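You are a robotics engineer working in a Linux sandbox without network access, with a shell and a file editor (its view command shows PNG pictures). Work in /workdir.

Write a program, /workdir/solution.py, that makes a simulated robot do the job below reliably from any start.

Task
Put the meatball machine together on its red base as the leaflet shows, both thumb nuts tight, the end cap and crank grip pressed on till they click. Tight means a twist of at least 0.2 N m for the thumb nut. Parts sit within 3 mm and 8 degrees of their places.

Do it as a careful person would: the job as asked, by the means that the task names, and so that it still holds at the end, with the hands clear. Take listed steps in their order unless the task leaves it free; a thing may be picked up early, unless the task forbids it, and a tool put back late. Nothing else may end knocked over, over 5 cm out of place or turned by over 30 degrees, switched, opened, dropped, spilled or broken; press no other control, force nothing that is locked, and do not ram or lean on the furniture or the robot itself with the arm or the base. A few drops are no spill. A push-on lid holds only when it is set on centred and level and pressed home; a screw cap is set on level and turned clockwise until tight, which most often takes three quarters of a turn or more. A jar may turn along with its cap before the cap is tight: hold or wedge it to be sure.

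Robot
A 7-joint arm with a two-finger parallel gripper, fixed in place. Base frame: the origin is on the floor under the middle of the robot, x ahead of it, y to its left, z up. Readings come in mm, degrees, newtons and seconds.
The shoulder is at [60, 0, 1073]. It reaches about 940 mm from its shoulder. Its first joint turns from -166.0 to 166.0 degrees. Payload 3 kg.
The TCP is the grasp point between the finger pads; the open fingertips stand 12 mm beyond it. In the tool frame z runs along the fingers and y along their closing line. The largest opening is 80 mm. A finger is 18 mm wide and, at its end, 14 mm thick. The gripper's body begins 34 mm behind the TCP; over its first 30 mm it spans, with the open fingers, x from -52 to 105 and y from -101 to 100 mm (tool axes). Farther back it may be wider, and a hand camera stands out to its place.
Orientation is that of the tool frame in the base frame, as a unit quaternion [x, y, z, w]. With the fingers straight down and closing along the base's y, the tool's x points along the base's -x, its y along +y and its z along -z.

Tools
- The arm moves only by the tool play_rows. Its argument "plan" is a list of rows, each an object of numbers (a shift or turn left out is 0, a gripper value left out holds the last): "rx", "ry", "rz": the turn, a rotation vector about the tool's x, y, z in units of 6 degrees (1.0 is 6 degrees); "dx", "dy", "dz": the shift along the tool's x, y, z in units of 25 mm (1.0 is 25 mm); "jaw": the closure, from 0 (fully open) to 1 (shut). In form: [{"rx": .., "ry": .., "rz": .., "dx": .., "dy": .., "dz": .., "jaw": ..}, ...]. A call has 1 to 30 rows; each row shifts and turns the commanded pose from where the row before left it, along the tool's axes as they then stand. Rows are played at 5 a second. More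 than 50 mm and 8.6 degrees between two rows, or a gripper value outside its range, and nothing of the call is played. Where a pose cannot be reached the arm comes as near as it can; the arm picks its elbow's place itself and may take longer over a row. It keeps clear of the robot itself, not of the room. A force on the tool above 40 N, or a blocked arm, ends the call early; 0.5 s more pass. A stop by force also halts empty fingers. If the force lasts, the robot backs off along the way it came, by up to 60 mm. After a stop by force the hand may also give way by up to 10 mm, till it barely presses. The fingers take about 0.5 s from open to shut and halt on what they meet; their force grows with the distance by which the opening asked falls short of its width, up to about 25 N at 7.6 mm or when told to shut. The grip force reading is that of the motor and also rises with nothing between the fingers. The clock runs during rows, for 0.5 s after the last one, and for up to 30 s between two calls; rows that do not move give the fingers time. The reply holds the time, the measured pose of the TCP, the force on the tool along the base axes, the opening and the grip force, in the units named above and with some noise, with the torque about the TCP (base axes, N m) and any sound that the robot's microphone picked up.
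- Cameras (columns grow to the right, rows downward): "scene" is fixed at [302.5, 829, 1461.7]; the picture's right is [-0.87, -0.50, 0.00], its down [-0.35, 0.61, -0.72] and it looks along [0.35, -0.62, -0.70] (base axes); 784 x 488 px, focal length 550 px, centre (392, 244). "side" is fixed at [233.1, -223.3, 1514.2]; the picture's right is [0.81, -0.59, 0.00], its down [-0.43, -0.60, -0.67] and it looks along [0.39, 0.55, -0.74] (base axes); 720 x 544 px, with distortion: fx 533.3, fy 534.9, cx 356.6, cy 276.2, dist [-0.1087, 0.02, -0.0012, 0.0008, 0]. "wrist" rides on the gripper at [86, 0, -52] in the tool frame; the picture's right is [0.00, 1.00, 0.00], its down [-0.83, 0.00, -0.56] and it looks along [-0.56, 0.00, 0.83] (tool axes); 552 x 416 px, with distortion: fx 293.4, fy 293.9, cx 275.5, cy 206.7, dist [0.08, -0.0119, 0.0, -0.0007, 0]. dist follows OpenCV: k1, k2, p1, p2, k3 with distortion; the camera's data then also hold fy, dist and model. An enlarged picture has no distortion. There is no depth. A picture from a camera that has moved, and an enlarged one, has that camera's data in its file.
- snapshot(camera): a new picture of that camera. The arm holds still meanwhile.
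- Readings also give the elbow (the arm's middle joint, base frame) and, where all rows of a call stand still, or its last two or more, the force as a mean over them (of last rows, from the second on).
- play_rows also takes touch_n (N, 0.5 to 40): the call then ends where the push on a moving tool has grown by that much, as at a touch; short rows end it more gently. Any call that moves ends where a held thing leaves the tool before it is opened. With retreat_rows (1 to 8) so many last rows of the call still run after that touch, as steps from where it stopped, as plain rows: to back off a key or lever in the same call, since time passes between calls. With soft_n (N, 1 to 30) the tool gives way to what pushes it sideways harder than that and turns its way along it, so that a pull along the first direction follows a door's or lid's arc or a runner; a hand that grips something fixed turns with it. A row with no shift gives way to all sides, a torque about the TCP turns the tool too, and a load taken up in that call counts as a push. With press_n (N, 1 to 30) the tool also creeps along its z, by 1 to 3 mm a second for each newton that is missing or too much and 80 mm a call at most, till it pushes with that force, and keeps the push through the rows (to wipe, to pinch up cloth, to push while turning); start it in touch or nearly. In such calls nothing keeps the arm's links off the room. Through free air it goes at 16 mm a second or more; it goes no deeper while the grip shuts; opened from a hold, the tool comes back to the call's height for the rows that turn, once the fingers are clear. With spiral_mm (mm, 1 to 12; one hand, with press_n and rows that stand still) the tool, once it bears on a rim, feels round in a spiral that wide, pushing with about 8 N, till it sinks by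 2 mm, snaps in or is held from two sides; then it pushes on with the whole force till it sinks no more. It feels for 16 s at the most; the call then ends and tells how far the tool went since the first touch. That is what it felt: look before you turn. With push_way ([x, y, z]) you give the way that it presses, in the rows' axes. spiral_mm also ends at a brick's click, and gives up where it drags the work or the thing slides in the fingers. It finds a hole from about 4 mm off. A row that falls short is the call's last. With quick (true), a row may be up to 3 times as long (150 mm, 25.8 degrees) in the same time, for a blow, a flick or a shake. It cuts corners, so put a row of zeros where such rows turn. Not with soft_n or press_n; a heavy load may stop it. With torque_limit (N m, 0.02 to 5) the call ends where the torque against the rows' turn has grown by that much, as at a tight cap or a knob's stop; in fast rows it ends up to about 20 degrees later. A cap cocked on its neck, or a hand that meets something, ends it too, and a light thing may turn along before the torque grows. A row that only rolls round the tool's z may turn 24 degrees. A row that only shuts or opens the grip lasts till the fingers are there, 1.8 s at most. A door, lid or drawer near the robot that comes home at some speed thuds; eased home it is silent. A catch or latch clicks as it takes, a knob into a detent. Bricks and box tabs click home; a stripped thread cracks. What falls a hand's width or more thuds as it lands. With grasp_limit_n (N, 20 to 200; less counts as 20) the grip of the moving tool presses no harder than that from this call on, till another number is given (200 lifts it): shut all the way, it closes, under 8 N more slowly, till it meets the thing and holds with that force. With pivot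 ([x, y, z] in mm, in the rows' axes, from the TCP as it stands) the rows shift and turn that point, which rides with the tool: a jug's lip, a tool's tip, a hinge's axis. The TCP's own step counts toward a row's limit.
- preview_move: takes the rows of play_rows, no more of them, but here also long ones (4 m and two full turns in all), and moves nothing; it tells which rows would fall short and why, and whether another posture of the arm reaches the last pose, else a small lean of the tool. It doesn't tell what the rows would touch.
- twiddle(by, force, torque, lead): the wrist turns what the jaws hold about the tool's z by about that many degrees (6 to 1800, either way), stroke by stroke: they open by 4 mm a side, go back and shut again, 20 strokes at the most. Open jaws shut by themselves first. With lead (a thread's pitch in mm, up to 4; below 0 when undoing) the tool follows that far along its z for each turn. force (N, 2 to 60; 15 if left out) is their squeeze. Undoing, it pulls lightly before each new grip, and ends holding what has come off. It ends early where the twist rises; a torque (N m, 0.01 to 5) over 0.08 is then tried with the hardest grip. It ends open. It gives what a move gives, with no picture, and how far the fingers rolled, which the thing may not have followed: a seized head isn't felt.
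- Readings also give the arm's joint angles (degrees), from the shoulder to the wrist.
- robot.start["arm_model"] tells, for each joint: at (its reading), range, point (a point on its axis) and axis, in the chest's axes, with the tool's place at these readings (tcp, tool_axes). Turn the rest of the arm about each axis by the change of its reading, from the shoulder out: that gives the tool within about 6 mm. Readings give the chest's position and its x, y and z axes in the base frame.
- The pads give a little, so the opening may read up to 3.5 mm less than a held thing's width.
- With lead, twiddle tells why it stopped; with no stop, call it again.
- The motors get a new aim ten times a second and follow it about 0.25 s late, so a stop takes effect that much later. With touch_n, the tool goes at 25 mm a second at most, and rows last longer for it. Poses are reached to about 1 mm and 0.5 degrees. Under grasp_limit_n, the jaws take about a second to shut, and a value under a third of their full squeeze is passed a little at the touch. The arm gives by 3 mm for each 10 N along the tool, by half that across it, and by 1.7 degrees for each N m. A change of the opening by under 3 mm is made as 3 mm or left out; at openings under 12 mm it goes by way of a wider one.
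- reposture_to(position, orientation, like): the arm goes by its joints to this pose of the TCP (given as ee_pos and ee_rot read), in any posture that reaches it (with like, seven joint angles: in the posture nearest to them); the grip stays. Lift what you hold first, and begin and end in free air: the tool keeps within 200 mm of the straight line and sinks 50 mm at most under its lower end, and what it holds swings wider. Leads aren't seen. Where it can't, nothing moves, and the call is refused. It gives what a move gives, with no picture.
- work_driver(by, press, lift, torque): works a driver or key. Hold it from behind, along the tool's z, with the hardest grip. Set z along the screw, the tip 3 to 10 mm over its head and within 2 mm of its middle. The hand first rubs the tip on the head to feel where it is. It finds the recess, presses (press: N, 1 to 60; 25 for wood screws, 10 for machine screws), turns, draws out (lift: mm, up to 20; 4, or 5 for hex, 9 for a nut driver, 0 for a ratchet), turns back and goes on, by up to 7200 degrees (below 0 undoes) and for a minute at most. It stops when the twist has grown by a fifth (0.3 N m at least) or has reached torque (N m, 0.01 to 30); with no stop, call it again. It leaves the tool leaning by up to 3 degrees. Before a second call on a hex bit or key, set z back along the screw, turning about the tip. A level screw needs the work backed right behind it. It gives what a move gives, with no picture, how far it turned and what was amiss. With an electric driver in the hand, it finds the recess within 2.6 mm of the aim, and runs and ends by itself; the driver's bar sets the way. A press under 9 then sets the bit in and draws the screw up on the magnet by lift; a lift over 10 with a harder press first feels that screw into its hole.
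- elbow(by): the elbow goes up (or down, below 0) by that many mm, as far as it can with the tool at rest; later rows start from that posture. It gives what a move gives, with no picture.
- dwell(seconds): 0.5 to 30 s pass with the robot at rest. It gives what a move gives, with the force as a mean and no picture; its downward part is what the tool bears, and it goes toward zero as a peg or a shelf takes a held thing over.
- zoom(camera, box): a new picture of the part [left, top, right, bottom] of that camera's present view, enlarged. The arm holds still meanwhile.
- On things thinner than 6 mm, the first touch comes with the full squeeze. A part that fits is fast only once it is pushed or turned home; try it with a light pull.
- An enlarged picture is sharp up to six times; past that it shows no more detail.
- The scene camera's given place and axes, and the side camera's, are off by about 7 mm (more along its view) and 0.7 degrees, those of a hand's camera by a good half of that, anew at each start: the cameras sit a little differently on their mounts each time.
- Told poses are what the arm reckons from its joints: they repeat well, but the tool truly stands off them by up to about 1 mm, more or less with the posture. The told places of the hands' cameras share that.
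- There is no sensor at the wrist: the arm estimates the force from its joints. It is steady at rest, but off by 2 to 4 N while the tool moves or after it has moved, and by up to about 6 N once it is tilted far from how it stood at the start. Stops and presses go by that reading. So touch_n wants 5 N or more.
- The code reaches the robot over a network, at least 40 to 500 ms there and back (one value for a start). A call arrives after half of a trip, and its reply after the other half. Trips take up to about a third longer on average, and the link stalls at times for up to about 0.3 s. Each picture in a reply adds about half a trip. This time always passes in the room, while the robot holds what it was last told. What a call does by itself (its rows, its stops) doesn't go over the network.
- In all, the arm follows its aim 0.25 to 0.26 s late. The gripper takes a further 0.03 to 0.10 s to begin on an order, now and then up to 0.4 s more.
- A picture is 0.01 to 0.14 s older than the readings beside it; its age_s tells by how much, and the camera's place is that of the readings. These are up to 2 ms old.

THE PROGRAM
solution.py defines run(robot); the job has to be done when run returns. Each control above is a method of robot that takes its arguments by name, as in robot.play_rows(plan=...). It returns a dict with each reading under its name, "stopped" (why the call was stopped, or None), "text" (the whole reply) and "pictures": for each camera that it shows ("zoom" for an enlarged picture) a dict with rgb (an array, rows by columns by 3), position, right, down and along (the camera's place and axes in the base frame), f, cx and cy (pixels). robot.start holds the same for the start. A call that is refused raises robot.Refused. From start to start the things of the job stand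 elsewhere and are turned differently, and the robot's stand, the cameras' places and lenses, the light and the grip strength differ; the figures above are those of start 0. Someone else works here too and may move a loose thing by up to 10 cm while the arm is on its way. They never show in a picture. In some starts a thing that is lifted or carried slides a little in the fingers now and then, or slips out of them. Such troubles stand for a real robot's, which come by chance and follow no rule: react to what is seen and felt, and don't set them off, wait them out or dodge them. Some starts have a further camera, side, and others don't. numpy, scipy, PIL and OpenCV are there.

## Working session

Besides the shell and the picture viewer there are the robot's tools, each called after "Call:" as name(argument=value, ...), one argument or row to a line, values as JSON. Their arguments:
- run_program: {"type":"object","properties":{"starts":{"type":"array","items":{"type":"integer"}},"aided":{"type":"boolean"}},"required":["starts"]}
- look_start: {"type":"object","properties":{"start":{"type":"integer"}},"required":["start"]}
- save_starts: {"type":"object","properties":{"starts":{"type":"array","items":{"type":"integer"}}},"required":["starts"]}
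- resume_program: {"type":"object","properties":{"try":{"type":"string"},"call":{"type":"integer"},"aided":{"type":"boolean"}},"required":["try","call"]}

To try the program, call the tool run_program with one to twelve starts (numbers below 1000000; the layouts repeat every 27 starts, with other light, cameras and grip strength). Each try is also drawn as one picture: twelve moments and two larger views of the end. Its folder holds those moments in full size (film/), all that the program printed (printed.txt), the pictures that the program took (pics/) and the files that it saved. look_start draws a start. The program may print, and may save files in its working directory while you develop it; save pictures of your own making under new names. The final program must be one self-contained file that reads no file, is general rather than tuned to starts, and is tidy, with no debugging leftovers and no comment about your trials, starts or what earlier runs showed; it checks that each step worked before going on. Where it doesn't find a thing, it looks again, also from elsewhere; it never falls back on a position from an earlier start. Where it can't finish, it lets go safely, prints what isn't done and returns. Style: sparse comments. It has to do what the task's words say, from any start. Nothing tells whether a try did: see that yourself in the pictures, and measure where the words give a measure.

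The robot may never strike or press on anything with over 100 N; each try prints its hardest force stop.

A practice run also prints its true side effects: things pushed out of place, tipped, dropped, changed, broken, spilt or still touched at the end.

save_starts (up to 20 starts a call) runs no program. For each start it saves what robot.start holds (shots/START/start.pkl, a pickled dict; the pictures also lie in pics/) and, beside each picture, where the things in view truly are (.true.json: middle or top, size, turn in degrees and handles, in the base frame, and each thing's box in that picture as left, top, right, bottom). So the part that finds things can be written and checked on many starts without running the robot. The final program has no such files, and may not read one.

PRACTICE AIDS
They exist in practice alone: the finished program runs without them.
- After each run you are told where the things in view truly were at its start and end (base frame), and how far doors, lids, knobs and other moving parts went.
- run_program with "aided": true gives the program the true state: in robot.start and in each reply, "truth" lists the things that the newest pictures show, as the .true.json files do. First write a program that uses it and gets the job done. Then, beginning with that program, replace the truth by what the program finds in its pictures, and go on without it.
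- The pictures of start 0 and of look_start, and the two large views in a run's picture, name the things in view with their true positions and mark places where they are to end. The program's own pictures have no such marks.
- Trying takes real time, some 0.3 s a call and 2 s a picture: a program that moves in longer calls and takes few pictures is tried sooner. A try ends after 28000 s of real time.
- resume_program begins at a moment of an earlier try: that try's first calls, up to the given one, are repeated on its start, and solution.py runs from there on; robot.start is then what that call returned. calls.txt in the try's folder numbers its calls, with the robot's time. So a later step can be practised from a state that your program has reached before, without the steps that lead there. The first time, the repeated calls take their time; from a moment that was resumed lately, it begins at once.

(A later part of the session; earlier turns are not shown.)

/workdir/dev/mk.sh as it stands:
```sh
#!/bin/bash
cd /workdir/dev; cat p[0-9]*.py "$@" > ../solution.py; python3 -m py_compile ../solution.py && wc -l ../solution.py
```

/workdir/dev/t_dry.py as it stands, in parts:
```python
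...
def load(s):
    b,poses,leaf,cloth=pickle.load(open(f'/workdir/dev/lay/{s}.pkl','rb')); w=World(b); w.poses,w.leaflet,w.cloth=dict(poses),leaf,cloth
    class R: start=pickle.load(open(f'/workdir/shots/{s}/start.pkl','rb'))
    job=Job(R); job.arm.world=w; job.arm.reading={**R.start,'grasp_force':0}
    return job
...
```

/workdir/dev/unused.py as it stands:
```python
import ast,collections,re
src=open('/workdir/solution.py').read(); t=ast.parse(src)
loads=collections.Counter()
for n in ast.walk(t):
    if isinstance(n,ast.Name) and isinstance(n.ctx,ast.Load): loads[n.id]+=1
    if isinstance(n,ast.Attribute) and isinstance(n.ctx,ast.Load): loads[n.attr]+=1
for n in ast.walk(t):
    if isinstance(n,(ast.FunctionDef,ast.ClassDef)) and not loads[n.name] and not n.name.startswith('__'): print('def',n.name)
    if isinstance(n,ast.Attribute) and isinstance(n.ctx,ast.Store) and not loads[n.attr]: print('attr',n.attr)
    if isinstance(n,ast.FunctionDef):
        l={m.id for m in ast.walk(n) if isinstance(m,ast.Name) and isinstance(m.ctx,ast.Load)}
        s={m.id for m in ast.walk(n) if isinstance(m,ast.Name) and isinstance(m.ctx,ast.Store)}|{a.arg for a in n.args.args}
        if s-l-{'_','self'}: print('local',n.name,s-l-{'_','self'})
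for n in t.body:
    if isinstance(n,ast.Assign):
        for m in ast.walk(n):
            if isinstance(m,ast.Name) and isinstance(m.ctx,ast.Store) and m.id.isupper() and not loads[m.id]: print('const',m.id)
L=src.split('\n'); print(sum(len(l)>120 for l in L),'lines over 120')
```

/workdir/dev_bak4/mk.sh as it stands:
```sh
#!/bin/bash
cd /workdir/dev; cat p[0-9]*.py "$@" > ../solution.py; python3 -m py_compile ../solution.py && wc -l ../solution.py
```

```bash
cd /workdir; ls -ld --time-style=full-iso runs/* | tail -16; for d in $(ls -d runs/* | tail -7); do echo $d $(ls -l --time-style=full-iso $d/pics | sed -n '2p;$p' | awk '{print $7}' | cut -c1-8) $(tail -1 $d/calls.txt | cut -c1-60); done; sleep 60; cat /tmp/d1.txt
```

```text
drwxr-xr-x 4 agent agent  4096 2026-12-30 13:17:22.188115119 +0000 runs/034_start20
drwxr-xr-x 4 agent agent  4096 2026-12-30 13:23:40.292133194 +0000 runs/034_start21
drwxr-xr-x 4 agent agent  4096 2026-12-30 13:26:09.184140312 +0000 runs/034_start22
drwxr-xr-x 4 agent agent  4096 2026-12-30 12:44:17.436020235 +0000 runs/034_start23
drwxr-xr-x 4 agent agent 12288 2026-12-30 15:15:49.728454904 +0000 runs/036_start18
drwxr-xr-x 4 agent agent 12288 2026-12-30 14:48:36.204376811 +0000 runs/036_start23
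drwxr-xr-x 4 agent agent  4096 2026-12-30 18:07:16.032946654 +0000 runs/037_start23
drwxr-xr-x 4 agent agent  4096 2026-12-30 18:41:47.349045676 +0000 runs/038_start23
drwxr-xr-x 4 agent agent  4096 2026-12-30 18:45:43.133056947 +0000 runs/039_start23
drwxr-xr-x 4 agent agent  4096 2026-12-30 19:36:29.525202584 +0000 runs/040_start24
drwxr-xr-x 4 agent agent  4096 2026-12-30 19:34:05.853195716 +0000 runs/040_start50
drwxr-xr-x 4 agent agent  4096 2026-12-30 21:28:14.033523102 +0000 runs/041_start25
drwxr-xr-x 4 agent agent  4096 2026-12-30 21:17:06.141491172 +0000 runs/041_start26
drwxr-xr-x 4 agent agent  4096 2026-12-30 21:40:21.417557875 +0000 runs/043_start23
drwxr-xr-x 4 agent agent  4096 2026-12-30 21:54:09.849597479 +0000 runs/044_start23
drwxr-xr-x 4 agent agent  4096 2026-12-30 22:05:32.333630106 +0000 runs/045_start23
runs/040_start24 00:00:00 00:00:00 668 1223.2 s reposture_to
runs/040_start50 00:00:00 00:00:00 714 1166.1 s reposture_to
runs/041_start25 00:00:00 00:00:00 622 1098.0 s reposture_to
runs/041_start26 00:00:00 00:00:00 544 1002.5 s reposture_to
runs/043_start23 00:00:00 00:00:00 136 197.1 s reposture_to
runs/044_start23 00:00:00 00:00:00 191 243.9 s reposture_to
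runs/045_start23 00:00:00 00:00:00 185 250.3 s reposture_to
26 ok 267s ASIDE-nkgrip 7.4 DRAG [28. -0.] 0 ASIDE-ngbush 5.0 tchcup 0.7 rplate 2.4 nozzle 1.5 eplate 4.2 barrel 0.8 pindle 10.2 hopper 4.4 dgebar 2.5 ngbush 1.2 ASIDE-nut1 2.3 nut1 1.6 nut2 1.4 crank 5.0 ASIDE-endcap 6.1 endcap 6.6 nkgrip 5.4
```

```bash
cd /workdir/dev; export OMP_NUM_THREADS=1 OPENBLAS_NUM_THREADS=1; (timeout 400 python3 t_dry.py 15 19 > /tmp/d1.txt 2>&1 &); timeout 400 python3 t_dry.py 1; cat /tmp/d1.txt; ./mk.sh; python3 unused.py; cp ../solution.py final_v4.txt
```

```text
1 ok 116s DRAG [44. -0.] 0 ASIDE-hopper 1.8 ASIDE-pindle 13.8w51 tchcup 0.8 rplate 2.2 nozzle 3.6 eplate 4.2 barrel 0.6 ASIDE-pindle 4.3 pindle 7.2 hopper 4.5 dgebar 2.4 ngbush 1.2 nut1 1.4 nut2 1.5 crank 2.5 endcap 1.5 nkgrip 5.1
15 ok 71s tchcup 0.7 rplate 2.3 nozzle 1.5 eplate 4.1 barrel 1.9 ASIDE-pindle 15.0*50w51 pindle 7.4 hopper 4.4 dgebar 2.5 ngbush 1.2 ASIDE-nut1 2.2 nut1 1.6 nut2 1.4 crank 3.2 endcap 1.5 nkgrip 5.0
2434 ../solution.py
0 lines over 120
```

```bash
sleep 30; cat /tmp/d1.txt; pkill -f t_dry; cd /workdir; cmp solution.py dev/final_v4.txt && python3 -c "import solution; print('ok')"; grep -c "log.txt" solution.py
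```

```text
15 ok 71s tchcup 0.7 rplate 2.3 nozzle 1.5 eplate 4.1 barrel 1.9 ASIDE-pindle 15.0*50w51 pindle 7.4 hopper 4.4 dgebar 2.5 ngbush 1.2 ASIDE-nut1 2.2 nut1 1.6 nut2 1.4 crank 3.2 endcap 1.5 nkgrip 5.0
19 ok 55s tchcup 0.7 rplate 2.2 nozzle 1.5 eplate 4.1 barrel 1.0 ASIDE-pindle 8.9*90w39.2 pindle 7.2 hopper 4.4 dgebar 2.5 ngbush 1.4 ASIDE-nut1 2.1 nut1 1.6 nut2 1.4 crank 4.8 endcap 1.5 nkgrip 4.2
ok
0
```

Call:
run_program(
  starts=[78,79,80,81,82,83],
)

```text
start 78: the program ran to its end; ended at 1568 s after 751 calls; force stops 0; side effects: none; picture: runs/046_start78/film.png
truly, at the start (base frame, mm): catch cup middle [419.0, 379.0, 764.0], turned -139.0 degrees; carrier plate middle [518.0, 60.0, 766.0], turned -90.0 degrees; nozzle middle [518.0, 407.0, 766.0], turned -88.0 degrees; die plate middle [645.0, 365.0, 759.0], turned 72.0 degrees; barrel middle [520.0, 248.0, 776.0], turned -104.0 degrees; feed spindle middle [681.0, 181.0, 765.0], turned 22.0 degrees; hopper middle [694.0, 254.0, 765.0], turned -26.0 degrees; bridge bar middle [452.0, 60.0, 766.0], turned -90.0 degrees; bearing bush middle [440.0, -110.0, 762.0], turned -6.0 degrees; crank middle [681.0, -191.0, 767.0], turned 177.0 degrees; thumb nut middle [659.0, -85.0, 757.0], turned 141.0 degrees; thumb nut middle [731.0, -1.0, 757.0], turned -24.0 degrees; end cap middle [420.0, -239.0, 748.0], turned -177.0 degrees; crank grip middle [767.0, -77.0, 751.0], turned -17.0 degrees; machine base middle [625.0, 60.0, 844.0], turned -90.0 degrees; blue work board middle [590.0, 60.0, 760.0], turned -90.0 degrees
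truly, at the end (base frame, mm): catch cup middle [626.0, 60.0, 783.0], turned -122.0 degrees; carrier plate middle [625.0, 59.0, 826.0], turned 90.0 degrees; nozzle middle [625.0, 59.0, 830.0], turned 179.0 degrees; die plate middle [625.0, 59.0, 844.0], turned -180.0 degrees; barrel middle [626.0, 59.0, 865.0], turned -149.0 degrees; feed spindle middle [625.0, 58.0, 904.0], turned -92.0 degrees; hopper middle [626.0, 58.0, 898.0], turned -27.0 degrees; bridge bar middle [625.0, 59.0, 922.0], turned 89.0 degrees; bearing bush middle [626.0, 58.0, 931.0], turned 89.0 degrees; crank middle [625.0, 25.0, 959.0], turned -90.0 degrees; thumb nut middle [625.0, 126.0, 933.0], turned 40.0 degrees; thumb nut middle [625.0, -6.0, 933.0], turned -47.0 degrees; end cap middle [625.0, 57.0, 963.0], turned -119.0 degrees; crank grip middle [626.0, -8.0, 971.0], turned 164.0 degrees; machine base middle [625.0, 60.0, 844.0], turned -90.0 degrees; blue work board middle [590.0, 60.0, 760.0], turned -90.0 degrees
crank grip: the crank grip didn't go in
The machine is put together.

start 79: the program ran to its end; ended at 1271 s after 640 calls; force stops 0; side effects: none; picture: runs/046_start79/film.png
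truly, at the start (base frame, mm): catch cup middle [19.0, 773.0, 767.0], turned -48.0 degrees; carrier plate middle [218.0, 515.0, 766.0], turned -45.0 degrees; nozzle middle [-11.0, 591.0, 756.0], turned 63.0 degrees; die plate middle [119.0, 605.0, 759.0], turned 59.0 degrees; barrel middle [182.0, 682.0, 776.0], turned 173.0 degrees; feed spindle middle [75.0, 580.0, 765.0], turned 64.0 degrees; hopper middle [219.0, 795.0, 765.0], turned 39.0 degrees; bridge bar middle [171.0, 468.0, 766.0], turned -45.0 degrees; bearing bush middle [259.0, 304.0, 752.0], turned -49.0 degrees; crank middle [419.0, 501.0, 772.0], turned 100.0 degrees; thumb nut middle [322.0, 418.0, 757.0], turned 19.0 degrees; thumb nut middle [353.0, 375.0, 757.0], turned -65.0 degrees; end cap middle [448.0, 325.0, 758.0], turned 173.0 degrees; crank grip middle [468.0, 580.0, 761.0], turned -122.0 degrees; machine base middle [293.0, 590.0, 844.0], turned -45.0 degrees
truly, at the end (base frame, mm): catch cup middle [292.0, 592.0, 783.0], turned -151.0 degrees; carrier plate middle [292.0, 592.0, 826.0], turned -44.0 degrees; nozzle middle [292.0, 592.0, 830.0], turned -176.0 degrees; die plate middle [293.0, 592.0, 844.0], turned -44.0 degrees; barrel middle [293.0, 592.0, 865.0], turned 158.0 degrees; feed spindle middle [293.0, 591.0, 904.0], turned -44.0 degrees; hopper middle [293.0, 592.0, 898.0], turned -168.0 degrees; bridge bar middle [292.0, 591.0, 922.0], turned 136.0 degrees; bearing bush middle [292.0, 591.0, 931.0], turned -117.0 degrees; crank middle [316.0, 568.0, 959.0], turned -44.0 degrees; thumb nut middle [339.0, 546.0, 933.0], turned 14.0 degrees; thumb nut middle [244.0, 637.0, 933.0], turned -31.0 degrees; end cap middle [293.0, 591.0, 963.0], turned -66.0 degrees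; crank grip middle [340.0, 545.0, 971.0], turned -111.0 degrees; machine base middle [291.0, 592.0, 844.0], turned -44.0 degrees; blue work board middle [269.0, 565.0, 760.0], turned -45.0 degrees
The machine is put together.

start 80: the program ran to its end; ended at 1460 s after 720 calls; force stops 0; side effects: none; picture: runs/046_start80/film.png
truly, at the start (base frame, mm): catch cup middle [226.0, 594.0, 767.0], turned -45.0 degrees; carrier plate middle [359.0, 515.0, 766.0], turned -45.0 degrees; nozzle middle [179.0, 760.0, 766.0], turned 105.0 degrees; die plate middle [124.0, 592.0, 754.0], turned -44.0 degrees; barrel middle [297.0, 665.0, 776.0], turned -45.0 degrees; feed spindle middle [278.0, 630.0, 765.0], turned -146.0 degrees; hopper middle [350.0, 746.0, 765.0], turned -45.0 degrees; bridge bar middle [313.0, 468.0, 766.0], turned -45.0 degrees; bearing bush middle [509.0, 648.0, 762.0], turned 43.0 degrees; crank middle [679.0, 463.0, 767.0], turned -27.0 degrees; thumb nut middle [624.0, 551.0, 757.0], turned 119.0 degrees; thumb nut middle [588.0, 429.0, 757.0], turned 65.0 degrees; end cap middle [476.0, 226.0, 748.0], turned -179.0 degrees; crank grip middle [583.0, 584.0, 761.0], turned -13.0 degrees; blue work board middle [410.0, 566.0, 760.0], turned -45.0 degrees; machine base middle [435.0, 590.0, 844.0], turned -45.0 degrees
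truly, at the end (base frame, mm): catch cup middle [450.0, 572.0, 783.0], turned 101.0 degrees; carrier plate middle [450.0, 572.0, 826.0], turned -43.0 degrees; nozzle middle [450.0, 572.0, 830.0], turned -149.0 degrees; die plate middle [450.0, 573.0, 844.0], turned 46.0 degrees; barrel middle [450.0, 573.0, 865.0], turned 91.0 degrees; feed spindle middle [451.0, 573.0, 904.0], turned -45.0 degrees; hopper middle [449.0, 573.0, 898.0], turned 90.0 degrees; bridge bar middle [450.0, 572.0, 922.0], turned 137.0 degrees; bearing bush middle [451.0, 573.0, 931.0], turned 135.0 degrees; crank middle [475.0, 550.0, 959.0], turned -45.0 degrees; thumb nut middle [403.0, 617.0, 933.0], turned 140.0 degrees; thumb nut middle [498.0, 526.0, 933.0], turned 92.0 degrees; end cap middle [451.0, 572.0, 963.0], turned -92.0 degrees; crank grip middle [498.0, 526.0, 971.0], turned -7.0 degrees; machine base middle [450.0, 571.0, 844.0], turned -43.0 degrees; blue work board middle [411.0, 565.0, 760.0], turned -45.0 degrees
The machine is put together.

start 81: the program ran to its end; ended at 1266 s after 672 calls; force stops 0; side effects: none; picture: runs/046_start81/film.png
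truly, at the start (base frame, mm): catch cup middle [552.0, 344.0, 767.0], turned 41.0 degrees; carrier plate middle [618.0, 210.0, 766.0], turned -90.0 degrees; nozzle middle [624.0, 474.0, 766.0], turned 174.0 degrees; die plate middle [576.0, 557.0, 762.0], turned -82.0 degrees; barrel middle [548.0, 479.0, 776.0], turned -151.0 degrees; feed spindle middle [782.0, 532.0, 765.0], turned -119.0 degrees; hopper middle [816.0, 476.0, 765.0], turned 170.0 degrees; bridge bar middle [552.0, 210.0, 766.0], turned -90.0 degrees; bearing bush middle [604.0, 69.0, 762.0], turned -144.0 degrees; crank middle [701.0, 76.0, 767.0], turned 149.0 degrees; thumb nut middle [830.0, 105.0, 757.0], turned -118.0 degrees; thumb nut middle [633.0, -65.0, 757.0], turned 70.0 degrees; end cap middle [517.0, -38.0, 749.0], turned 95.0 degrees; crank grip middle [821.0, -16.0, 761.0], turned 63.0 degrees; blue work board middle [690.0, 210.0, 760.0], turned -90.0 degrees; machine base middle [725.0, 210.0, 844.0], turned -90.0 degrees
truly, at the end (base frame, mm): catch cup middle [725.0, 209.0, 783.0], turned -64.0 degrees; carrier plate middle [726.0, 210.0, 826.0], turned -90.0 degrees; nozzle middle [726.0, 210.0, 830.0], turned -127.0 degrees; die plate middle [726.0, 211.0, 844.0], turned -91.0 degrees; barrel middle [726.0, 210.0, 865.0], turned 158.0 degrees; feed spindle middle [727.0, 209.0, 904.0], turned -92.0 degrees; hopper middle [726.0, 210.0, 898.0], turned -107.0 degrees; bridge bar middle [726.0, 209.0, 922.0], turned 90.0 degrees; bearing bush middle [727.0, 209.0, 931.0], turned -62.0 degrees; crank middle [726.0, 175.0, 959.0], turned -92.0 degrees; thumb nut middle [725.0, 144.0, 933.0], turned -159.0 degrees; thumb nut middle [726.0, 276.0, 933.0], turned 56.0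 degrees; end cap middle [727.0, 207.0, 963.0], turned -108.0 degrees; crank grip middle [725.0, 142.0, 971.0], turned -69.0 degrees; machine base middle [725.0, 210.0, 844.0], turned -90.0 degrees; blue work board middle [690.0, 210.0, 760.0], turned -90.0 degrees
The machine is put together.

start 82: the program ran to its end; ended at 1380 s after 763 calls; force stops 0; side effects: none; picture: runs/046_start82/film.png
truly, at the start (base frame, mm): catch cup middle [82.0, 577.0, 763.0], turned 40.0 degrees; carrier plate middle [253.0, 550.0, 766.0], turned -45.0 degrees; nozzle middle [78.0, 832.0, 766.0], turned -154.0 degrees; die plate middle [13.0, 651.0, 756.0], turned 121.0 degrees; barrel middle [191.0, 700.0, 776.0], turned -45.0 degrees; feed spindle middle [325.0, 859.0, 757.0], turned 5.0 degrees; hopper middle [244.0, 781.0, 765.0], turned -45.0 degrees; bridge bar middle [206.0, 503.0, 766.0], turned -45.0 degrees; bearing bush middle [566.0, 483.0, 762.0], turned -176.0 degrees; crank middle [308.0, 433.0, 767.0], turned -129.0 degrees; thumb nut middle [492.0, 387.0, 757.0], turned -10.0 degrees; thumb nut middle [405.0, 397.0, 757.0], turned -33.0 degrees; end cap middle [438.0, 311.0, 758.0], turned -45.0 degrees; crank grip middle [371.0, 263.0, 751.0], turned 95.0 degrees; blue work board middle [304.0, 601.0, 760.0], turned -45.0 degrees; machine base middle [329.0, 626.0, 844.0], turned -45.0 degrees
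truly, at the end (base frame, mm): catch cup middle [356.0, 596.0, 783.0], turned -10.0 degrees; carrier plate middle [356.0, 596.0, 826.0], turned -43.0 degrees; nozzle middle [356.0, 597.0, 830.0], turned 156.0 degrees; die plate middle [356.0, 597.0, 844.0], turned 45.0 degrees; barrel middle [356.0, 597.0, 865.0], turned 131.0 degrees; feed spindle middle [356.0, 597.0, 904.0], turned -43.0 degrees; hopper middle [355.0, 597.0, 898.0], turned 36.0 degrees; bridge bar middle [357.0, 597.0, 922.0], turned 137.0 degrees; bearing bush middle [357.0, 597.0, 931.0], turned -54.0 degrees; crank middle [381.0, 575.0, 959.0], turned -42.0 degrees; thumb nut middle [404.0, 551.0, 933.0], turned -57.0 degrees; thumb nut middle [308.0, 641.0, 933.0], turned -133.0 degrees; end cap middle [357.0, 597.0, 963.0], turned 168.0 degrees; crank grip middle [405.0, 553.0, 971.0], turned 115.0 degrees; machine base middle [356.0, 596.0, 844.0], turned -43.0 degrees; blue work board middle [305.0, 600.0, 760.0], turned -45.0 degrees
catch cup: the feed spindle slipped out of the fingers
die plate: the die plate slipped out of the fingers
The machine is put together.

start 83: the program ran to its end; ended at 1048 s after 634 calls; force stops 0; side effects: none; picture: runs/046_start83/film.png
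truly, at the start (base frame, mm): catch cup middle [173.0, 459.0, 767.0], turned -148.0 degrees; carrier plate middle [324.0, 409.0, 766.0], turned -45.0 degrees; nozzle middle [39.0, 541.0, 756.0], turned 49.0 degrees; die plate middle [83.0, 630.0, 763.0], turned 38.0 degrees; barrel middle [185.0, 687.0, 776.0], turned -111.0 degrees; feed spindle middle [112.0, 600.0, 768.0], turned 68.0 degrees; hopper middle [308.0, 636.0, 765.0], turned -132.0 degrees; bridge bar middle [277.0, 362.0, 766.0], turned -45.0 degrees; bearing bush middle [455.0, 286.0, 762.0], turned -12.0 degrees; crank middle [585.0, 447.0, 767.0], turned -63.0 degrees; thumb nut middle [383.0, 299.0, 757.0], turned -41.0 degrees; thumb nut middle [539.0, 322.0, 757.0], turned -3.0 degrees; end cap middle [509.0, 170.0, 758.0], turned -45.0 degrees; crank grip middle [491.0, 352.0, 761.0], turned 31.0 degrees; red t-shirt middle [29.0, 809.0, 784.0], its own corners (two of the hem, then the upper outer ends) [[101.0, 748.0, 743.0], [8.0, 803.0, 742.0], [177.0, 843.0, 752.0], [35.0, 718.0, 741.0]], the middle of its top edge [-27.0, 910.0, 745.0], 12% lying open
truly, at the end (base frame, mm): catch cup middle [399.0, 484.0, 783.0], turned -163.0 degrees; carrier plate middle [399.0, 485.0, 826.0], turned -44.0 degrees; nozzle middle [399.0, 485.0, 830.0], turned 36.0 degrees; die plate middle [400.0, 484.0, 844.0], turned 45.0 degrees; barrel middle [399.0, 484.0, 865.0], turned -95.0 degrees; feed spindle middle [400.0, 485.0, 904.0], turned -45.0 degrees; hopper middle [399.0, 484.0, 898.0], turned -149.0 degrees; bridge bar middle [399.0, 485.0, 922.0], turned -44.0 degrees; bearing bush middle [400.0, 485.0, 931.0], turned -47.0 degrees; crank middle [422.0, 463.0, 959.0], turned -46.0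 degrees; thumb nut middle [351.0, 530.0, 933.0], turned -27.0 degrees; thumb nut middle [446.0, 439.0, 933.0], turned 70.0 degrees; end cap middle [400.0, 485.0, 962.0], turned -15.0 degrees; crank grip middle [445.0, 439.0, 971.0], turned -52.0 degrees; machine base middle [399.0, 484.0, 844.0], turned -44.0 degrees; blue work board middle [375.0, 460.0, 760.0], turned -45.0 degrees
The machine is put together.
```

```bash
cd /workdir; ls runs/046_start81 runs/046_start81/film; cat runs/046_start81/printed.txt; tail -30 runs/046_start81/calls.txt; python3 -c "
import json;d=json.load(open('shots/0/pics/000_scene.true.json'));print(json.dumps(d)[:1500])"
```

```text
runs/046_start81:
calls.txt
film
film.png
pics
printed.txt
solution.py

runs/046_start81/film:
00_0s.png
01_42s.png
02_83s.png
03_153s.png
04_216s.png
05_315s.png
06_394s.png
07_552s.png
08_763s.png
09_941s.png
10_1099s.png
11_1266s.png
The machine is put together.
640 1211.1 s play_rows
641 1213.9 s play_rows
642 1214.2 s zoom
643 1218.5 s reposture_to
644 1219.8 s reposture_to
645 1220.1 s zoom
646 1221.8 s play_rows
647 1222.1 s zoom
648 1225.0 s play_rows
649 1226.3 s play_rows
650 1231.3 s play_rows
651 1232.9 s play_rows
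652 1235.5 s play_rows
653 1235.7 s zoom
654 1237.5 s play_rows
655 1238.8 s reposture_to
656 1244.4 s reposture_to
657 1245.6 s reposture_to
658 1245.8 s zoom
659 1248.9 s play_rows
660 1250.6 s play_rows
661 1253.4 s play_rows
662 1256.2 s play_rows
663 1257.3 s play_rows
664 1259.7 s play_rows
665 1260.0 s zoom
666 1261.8 s dwell
667 1263.0 s play_rows
668 1264.4 s play_rows
669 1265.9 s reposture_to
{"time_s": 0.0, "things": [{"name": "catch cup", "centre": [552.0, 344.0, 767.0], "size": [56.0, 56.0, 34.0], "yaw": 41.0, "tilt": 0, "foot_top_z": [750.0, 784.0], "box": [390, 296, 426, 335]}, {"name": "carrier plate", "centre": [618.0, 210.0, 766.0], "size": [160.0, 54.0, 8.0], "yaw": -90.0, "tilt": 0, "foot_top_z": [762.0, 770.0], "box": [375, 218, 445, 287]}, {"name": "nozzle", "centre": [624.0, 474.0, 766.0], "size": [56.0, 56.0, 32.0], "yaw": 174.0, "tilt": 0, "foot_top_z": [750.0, 782.0], "box": [302, 336, 341, 374]}, {"name": "die plate", "centre": [576.0, 558.0, 762.0], "size": [48.0, 48.0, 18.0], "yaw": -82.0, "tilt": 13, "foot_top_z": [747.0, 777.0], "box": [300, 403, 335, 439]}, {"name": "barrel", "centre": [548.0, 479.0, 776.0], "size": [48.0, 48.0, 52.0], "yaw": -151.0, "tilt": 0, "foot_top_z": [750.0, 802.0], "box": [346, 355, 381, 403]}, {"name": "feed spindle", "centre": [782.0, 532.0, 765.0], "size": [39.0, 39.0, 120.0], "yaw": -119.0, "tilt": 102, "foot_top_z": [728.0, 803.0], "box": [188, 330, 245, 363]}, {"name": "hopper", "centre": [816.0, 477.0, 765.0], "size": [94.0, 94.0, 31.0], "yaw": 170.0, "tilt": 0, "foot_top_z": [750.0, 781.0], "box": [191, 280, 252, 329]}, {"name": "bridge bar", "centre": [552.0, 210.0, 766.0], "size": [160.0, 28.0, 8.0], "yaw": -90.0, "tilt": 0, "foot_top_z": [762.0, 770.0], "box": [416, 232, 471, 299]}, {"name": "bearing bush",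 "centre": [604.0, 69.0, 762.0], "size": [24.0, 24.0, 24.0], "yaw": -144.0, "tilt": 0, "foot_top_z": 
```

View /workdir/runs/046_start81/film.png

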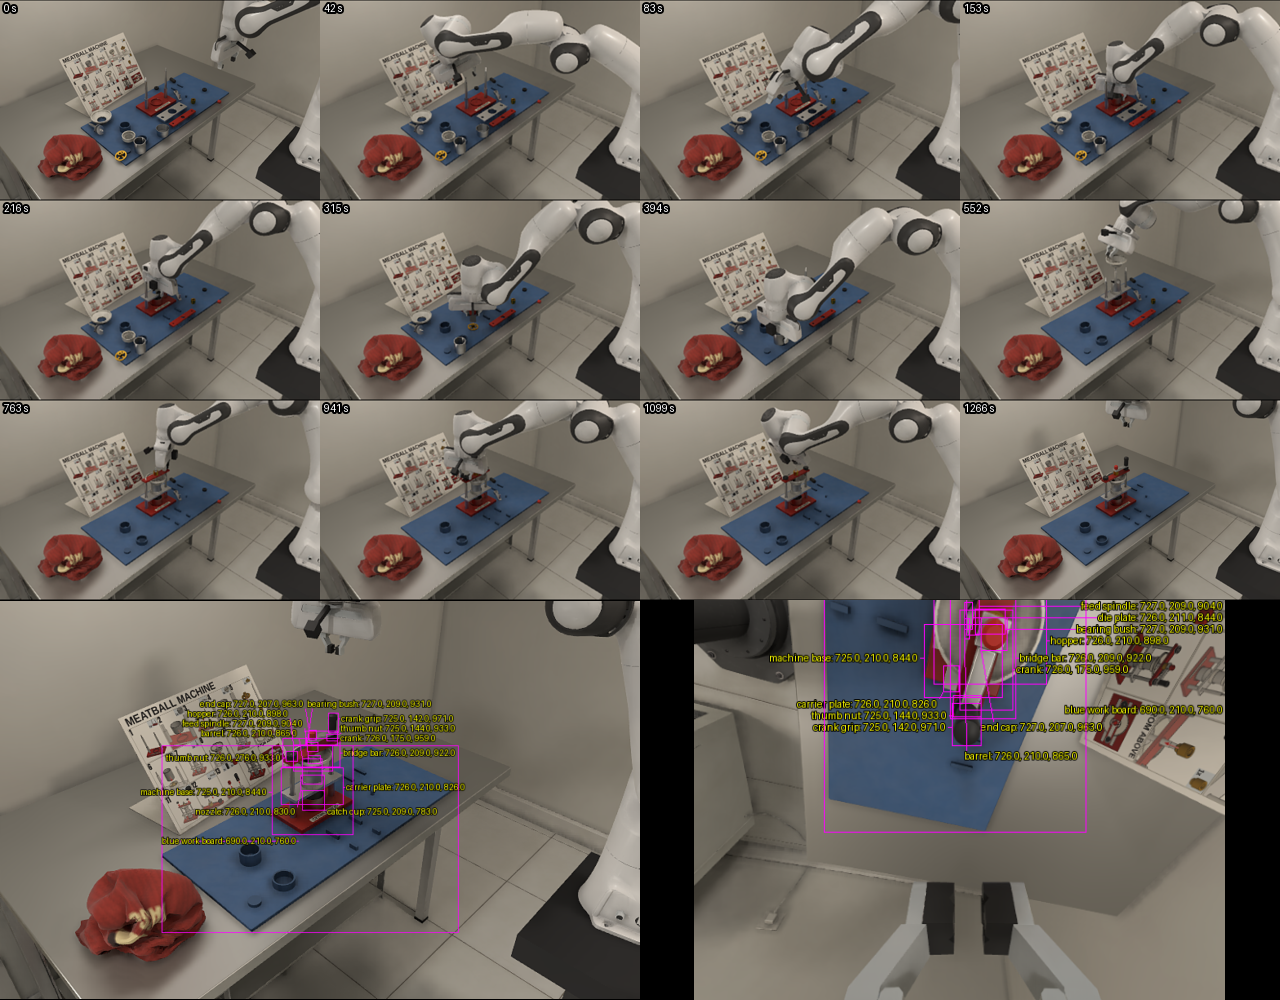

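```bash
cd /workdir/dev; cat d_log.py; cat d_stop.py; cat d_drag2.py
```

```text
# ======== development wrapper
import pickle, time, os, traceback, glob
np.set_printoptions(precision=1, suppress=True, linewidth=200)
class Dev: n = 0; calls = 0; job = None; t0 = time.time(); truth = {}; pend = []; logf = None; quiet = False
def log(*a):
    Dev.logf = Dev.logf or open('log.txt', 'w')
    print('[%d %.0fs/%.0f]' % (Dev.calls, Dev.job.arm.reading['t'], time.time() - Dev.t0), *a, file=Dev.logf, flush=True)
def rel(T):
    T = inv(Dev.job.world.base) @ T
    return '(%.1f %.1f %.1f | %.1f %.1f yaw %.0f)' % (*T[:3, 3], *np.degrees(np.arcsin(np.clip(T[:2, 2], -1, 1))), heading(T))
def vs_truth(name, T):
    ts = [t for t in Dev.truth.get(kind_of(name), [])]
    if not ts: return ''
    m = apply(T, shape_of(name).middle); t = min(ts, key=lambda t: np.linalg.norm(m - t['centre']))
    return 'err %s tilt %s' % (Dev.job.world.base[:3, :3].T @ (m - t['centre']), t['tilt'])
def flush():
    job = Dev.job
    for v, meta in Dev.pend:
        w = job.world
        items = [(shape_of(n), T) for n, T in w.poses.items()] + [(BASE, w.base)]
        held = [(shape_of(job.arm.held[0]), meta['tool'] @ job.arm.held[1])] if job.arm.held else []
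        bl, v.blockers = v.blockers, v.blockers[:1]
        S = 2; im = cv2.resize(v.rgb, None, fx=S, fy=S, interpolation=cv2.INTER_CUBIC)
        for k, (sh, T) in enumerate(items + held):
            if v.inside(v.project(apply(T, sh.skin()[::30]))[0]).any():
                for u in v.outline(sh, T, 1.5, [x for j, x in enumerate(items + held) if j != k])[1]:
                    cv2.circle(im, tuple(np.round((u * S + .5) * 4).astype(int).tolist()), 4, (0, 255, 0) if k < len(items) else (255, 0, 255), -1, cv2.LINE_AA, 2)
        v.blockers = bl
        cv2.imwrite('v%03d.jpg' % meta['n'], cv2.resize(im, None, fx=1 / S, fy=1 / S, interpolation=cv2.INTER_AREA)[..., ::-1], [1, 88])
        meta.update(poses=dict(w.poses), fitted=list(w.fitted), base=w.base, board=w.board, held=job.arm.held, fix=job.arm.mount.fix)
        pickle.dump(meta, open('v%03d.pkl' % meta['n'], 'wb'))
    Dev.pend = []
_call, _picture = Arm.call, Arm.picture
def call(self, control, **a):
    if control != 'zoom' and Dev.job.world is not None: flush()
    try: r = _call(self, control, **a)
    except Refusal as e: log('    REFUSED', e); raise
    except Trouble: Dev.calls += 1; log('   ', control, 'DROP', self.reading['stopped'], rel(self.pose)); raise
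    Dev.calls += 1
    if r.get('truth'):
        for k in {t['name'] for t in r['truth']}: Dev.truth[k] = [t for t in r['truth'] if t['name'] == k]
    extra = {k: v for k, v in r.items() if k not in Dev.keys and not k.startswith(('joints allow', 'mean force', 'stops so far', 'stopped in row')) and 'times;' not in k}
    if control == 'reposture_to': extra['dq'] = np.abs(self.q - a['like']).max().round(1); extra['q'] = self.q.round()
    if control != 'zoom':
        opts = {k: v for k, v in a.items() if k not in ('plan', 'position', 'orientation', 'like')}
        log('   ', control, len(a.get('plan', ())), opts, rel(self.pose) if Dev.job.world else '', 'F', np.array(r.get('ft_force', ())), 'Tz', r.get('ft_torque', (0,) * 3)[2], 'w', r.get('width'), (r['stopped'] or '').replace('the force on the tool changed by as much as was asked', 'TOUCH').split('; the commanded')[0], extra or '')
    if 0: log('      TEXT', ' / '.join(l for l in r['text'].split('\n') if not l.startswith(('ee_', 'joint', 'elbow', 'chest', 'ft_force', 't:'))))
    return r
def picture(self, points, tiles=1):
    v = _picture(self, points, tiles); Dev.n += 1
    Dev.pend.append((v, dict(n=Dev.n, tag='', png=cv2.imencode('.png', v.rgb)[1], told=v.told, focal=v.focal, centre=v.centre, tool=self.pose, width=self.width, q=self.q, truth=dict(Dev.truth))))
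    log('    picture v%03d' % Dev.n, 'f %.0f' % v.focal[0])
    return v
Arm.call, Arm.picture = call, picture
def wrap_(cls, name, before=None, after=None):
    f = getattr(cls, name)
    def g(self, *a, **k):
        if before: before(self, *a, **k)
        try: r = f(self, *a, **k)
        except Trouble as t:
            log('  TROUBLE in', name, t); raise
        except Exception:
            if name in ('advance', 'recover'): log('CRASH', traceback.format_exc())
            raise
        if after: after(self, r, *a, **k)
        return r
    setattr(cls, name, g)
def save_state(job, name):
    w = job.world
    pickle.dump(dict(t=job.arm.reading['t'], base=w.base, board=w.board, poses=w.poses, fitted=w.fitted, clutter=w.leaflet, cloth=w.cloth, fix=job.arm.mount.fix, doubts=w.doubts, mishaps=w.mishaps,
                     aim=job.arm.aim, start=Dev.start), open('state%04d.pkl' % Dev.calls, 'wb'))
    log('ADVANCE', name, 'grip force', job.arm.reading['grasp_force'])
wrap_(Job, 'advance', save_state)
wrap_(Job, 'shove_machine', lambda j, d: log('  DRAG', d.path[-1], d.by_post), lambda j, r, d: log('  DRAGGED', (inv(j.world.board) @ j.world.base)[:3, 3]))
wrap_(Job, 'recover', lambda j: log('RECOVER'))
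wrap_(Job, 'take', lambda j, p: log('  TAKE', p.name, 'final' if p.final else 'aside', 'cost %.1f w %.1f open %d tau %.0f' % (p.cost, p.grip.width, p.pick.opening, angle(p.grip.pose[:3, 2], -EZ)), rel(j.world.poses[p.name]), 'q', p.pick.posture.round()),
      lambda j, r, p: r or log('  NOT TAKEN'))
wrap_(Job, 'grasp', after=lambda j, r, *a: log('  grasped w %.1f force %.1f' % (j.arm.width, j.arm.reading['grasp_force'])))
def where(n):
    T = Dev.job.world.poses.get(n)
    return 'LOST' if T is None else rel(T) + ' ' + vs_truth(n, T)
def qs():
    q, Dev.q = Dev.q, []
    return ' '.join('%.0f' % (100 * v) for v in q[-12:])
wrap_(Scout, 'resting', lambda *a: qs(), lambda s, r, name, *a: log('  resting', qs(), where(name)))
_quality, _support = quality, support
def quality(*a):
    Dev.q.append(_quality(*a)); return Dev.q[-1]
def support(*a):
    Dev.s.append(_support(*a)); return Dev.s[-1]
Dev.q, Dev.s = [], []
def pre_hold(j, *a): Dev.hold = j.arm.held[1]; Dev.q = []
def post_hold(j, r, *a):
    d = j.arm.held[1] @ inv(Dev.hold); m = shape_of(j.arm.held[0]).middle
    log('  hold q', qs(), 'moved', apply(j.arm.held[1], m) - apply(Dev.hold, m), 'rot', np.degrees(rotvec(d)), rel(j.arm.carried), vs_truth(j.arm.held[0], j.arm.carried))
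wrap_(Job, 'check_hold', pre_hold, post_hold)
def pre_sight(s, v): Dev.s = []; Dev.b = s.world.base
wrap_(Scout, 'sight_machine', pre_sight, lambda s, r, v: log('  sight', r, ' '.join('%.2f/%.0f' % x for x in Dev.s[:4]), 'moved', (inv(Dev.b) @ s.world.base)[:3, 3], 'total', (inv(s.world.board) @ s.world.base)[:3, 3], '%.1f' % heading(inv(s.world.board) @ s.world.base)))
wrap_(Scout, 'sight_crank', after=lambda s, r, v: 'crank' in s.world.fitted and log('  crank', r, where('crank'), [(t['yaw'], t['tilt']) for t in Dev.truth.get('crank', [])]))
wrap_(Job, 'gates', after=lambda j, r, *a: log('  gates', *[rel(g) for g in r]))
wrap_(Job, 'lower', after=lambda j, r, *a: log('  LOWER short %.1f' % (j.arm.carried[2, 3] - r[2, 3]), rel(j.arm.carried)))
wrap_(Job, 'ease_in', after=lambda j, r, *a: log('  EASED', rel(j.arm.carried)))
wrap_(Job, 'bring', after=lambda j, r, *a: log('  brought, open %d' % r[1], rel(j.arm.pose), 'q', j.arm.q.round()))
wrap_(Job, 'square_up', after=lambda j, r: log('  SQUARED', rel(j.world.poses['feed spindle'])))
wrap_(Scout, 'inspect', lambda *a: qs(), lambda s, r, n: log('  INSPECT', n, 'up %.1f' % r, 'q', qs(), where(n), [(t['centre'], t['yaw']) for t in Dev.truth.get(kind_of(n), [])]))
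wrap_(Scout, 'look_near', lambda s, p: log('LOOK NEAR', apply(inv(s.world.base), p), 'missing', s.world.missing()) or setattr(Dev, 'miss', s.world.missing()),
      lambda s, r, p: log('  looked', [(n, where(n)) for n in Dev.miss], 'missing', s.world.missing()))
wrap_(Scout, 'set_up', after=lambda s, r, st: log('SET UP', s.world.base[:3, 3], heading(s.world.base), 'missing', s.world.missing()))
def resumed(scout, pictures):
    job, S = Dev.job, Dev.S
    job.arm.aim = S['aim']; job.arm.mount.fix = S['fix']
    w = job.arm.world = World(S.get('board', S['base'])); w.base, w.poses, w.fitted, w.leaflet = S['base'], S['poses'], S['fitted'], S['clutter']; w.cloth = S.get('cloth', w.cloth)
    w.doubts, w.mishaps = S.get('doubts', []), S.get('mishaps', [])
    def ortho(T): return frame(Rotation.from_matrix(T[:3, :3]).as_matrix(), T[:3, 3])
    w.base = ortho(w.base); w.poses = {n: ortho(T) for n, T in w.poses.items()}
def run(robot):
    Dev.keys = set(robot.start) | {'stopped', 'text', 'pictures', 'truth'}
    Dev.start = dict(robot.start)
    try:
        if robot.start['t'] > 0:
            files = sorted(glob.glob('/workdir/runs/*/state*.pkl'), key=os.path.getmtime, reverse=True)
            f, S = next((f, S) for f in files for S in [pickle.load(open(f, 'rb'))] if abs(S['t'] - robot.start['t']) < 1.5 and np.linalg.norm(S['aim'][:3, 3] - robot.start['ee_pos']) < 3)
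            now, robot.start, Dev.start, Dev.S = robot.start, S['start'], S['start'], S
            Dev.keys |= set(S['start'])
            job = Dev.job = Job(robot); job.arm.reading = {**S['start'], **now}
            Dev.calls = int(f[-8:-4]); log('RESUMED', f); Scout.set_up = resumed
        else:
            job = Dev.job = Job(robot)
        job.run()
    except Exception:
        log(traceback.format_exc()); print(traceback.format_exc()[-600:])
    flush(); print('fitted', len(Dev.job.world.fitted), 'robot %.0f s, real %.0f s' % (Dev.job.arm.reading['t'], time.time() - Dev.t0))
_tk = Job.take
def tk(self, p):
    if p.name == 'catch cup' or Dev.calls > 230:
        self.attempts.update({n: 99 for n in STEPS}); raise Trouble('dev stop')
    return _tk(self, p)
Job.take = tk
def adv(self, name):
    self.attempts.update({n: 99 for n in STEPS})
    for axis, x in ((0, 44), (0, 10), (0, -24), (1, -19)):
        sh = self.planner.shove(axis, x)
        log('PLAN', axis, x, sh is not None)
        if sh:
            self.shove_machine(sh)
            log('TRUE', [(t['centre'], t['yaw']) for t in Dev.truth.get('machine base', [])])
Job.advance = adv
```

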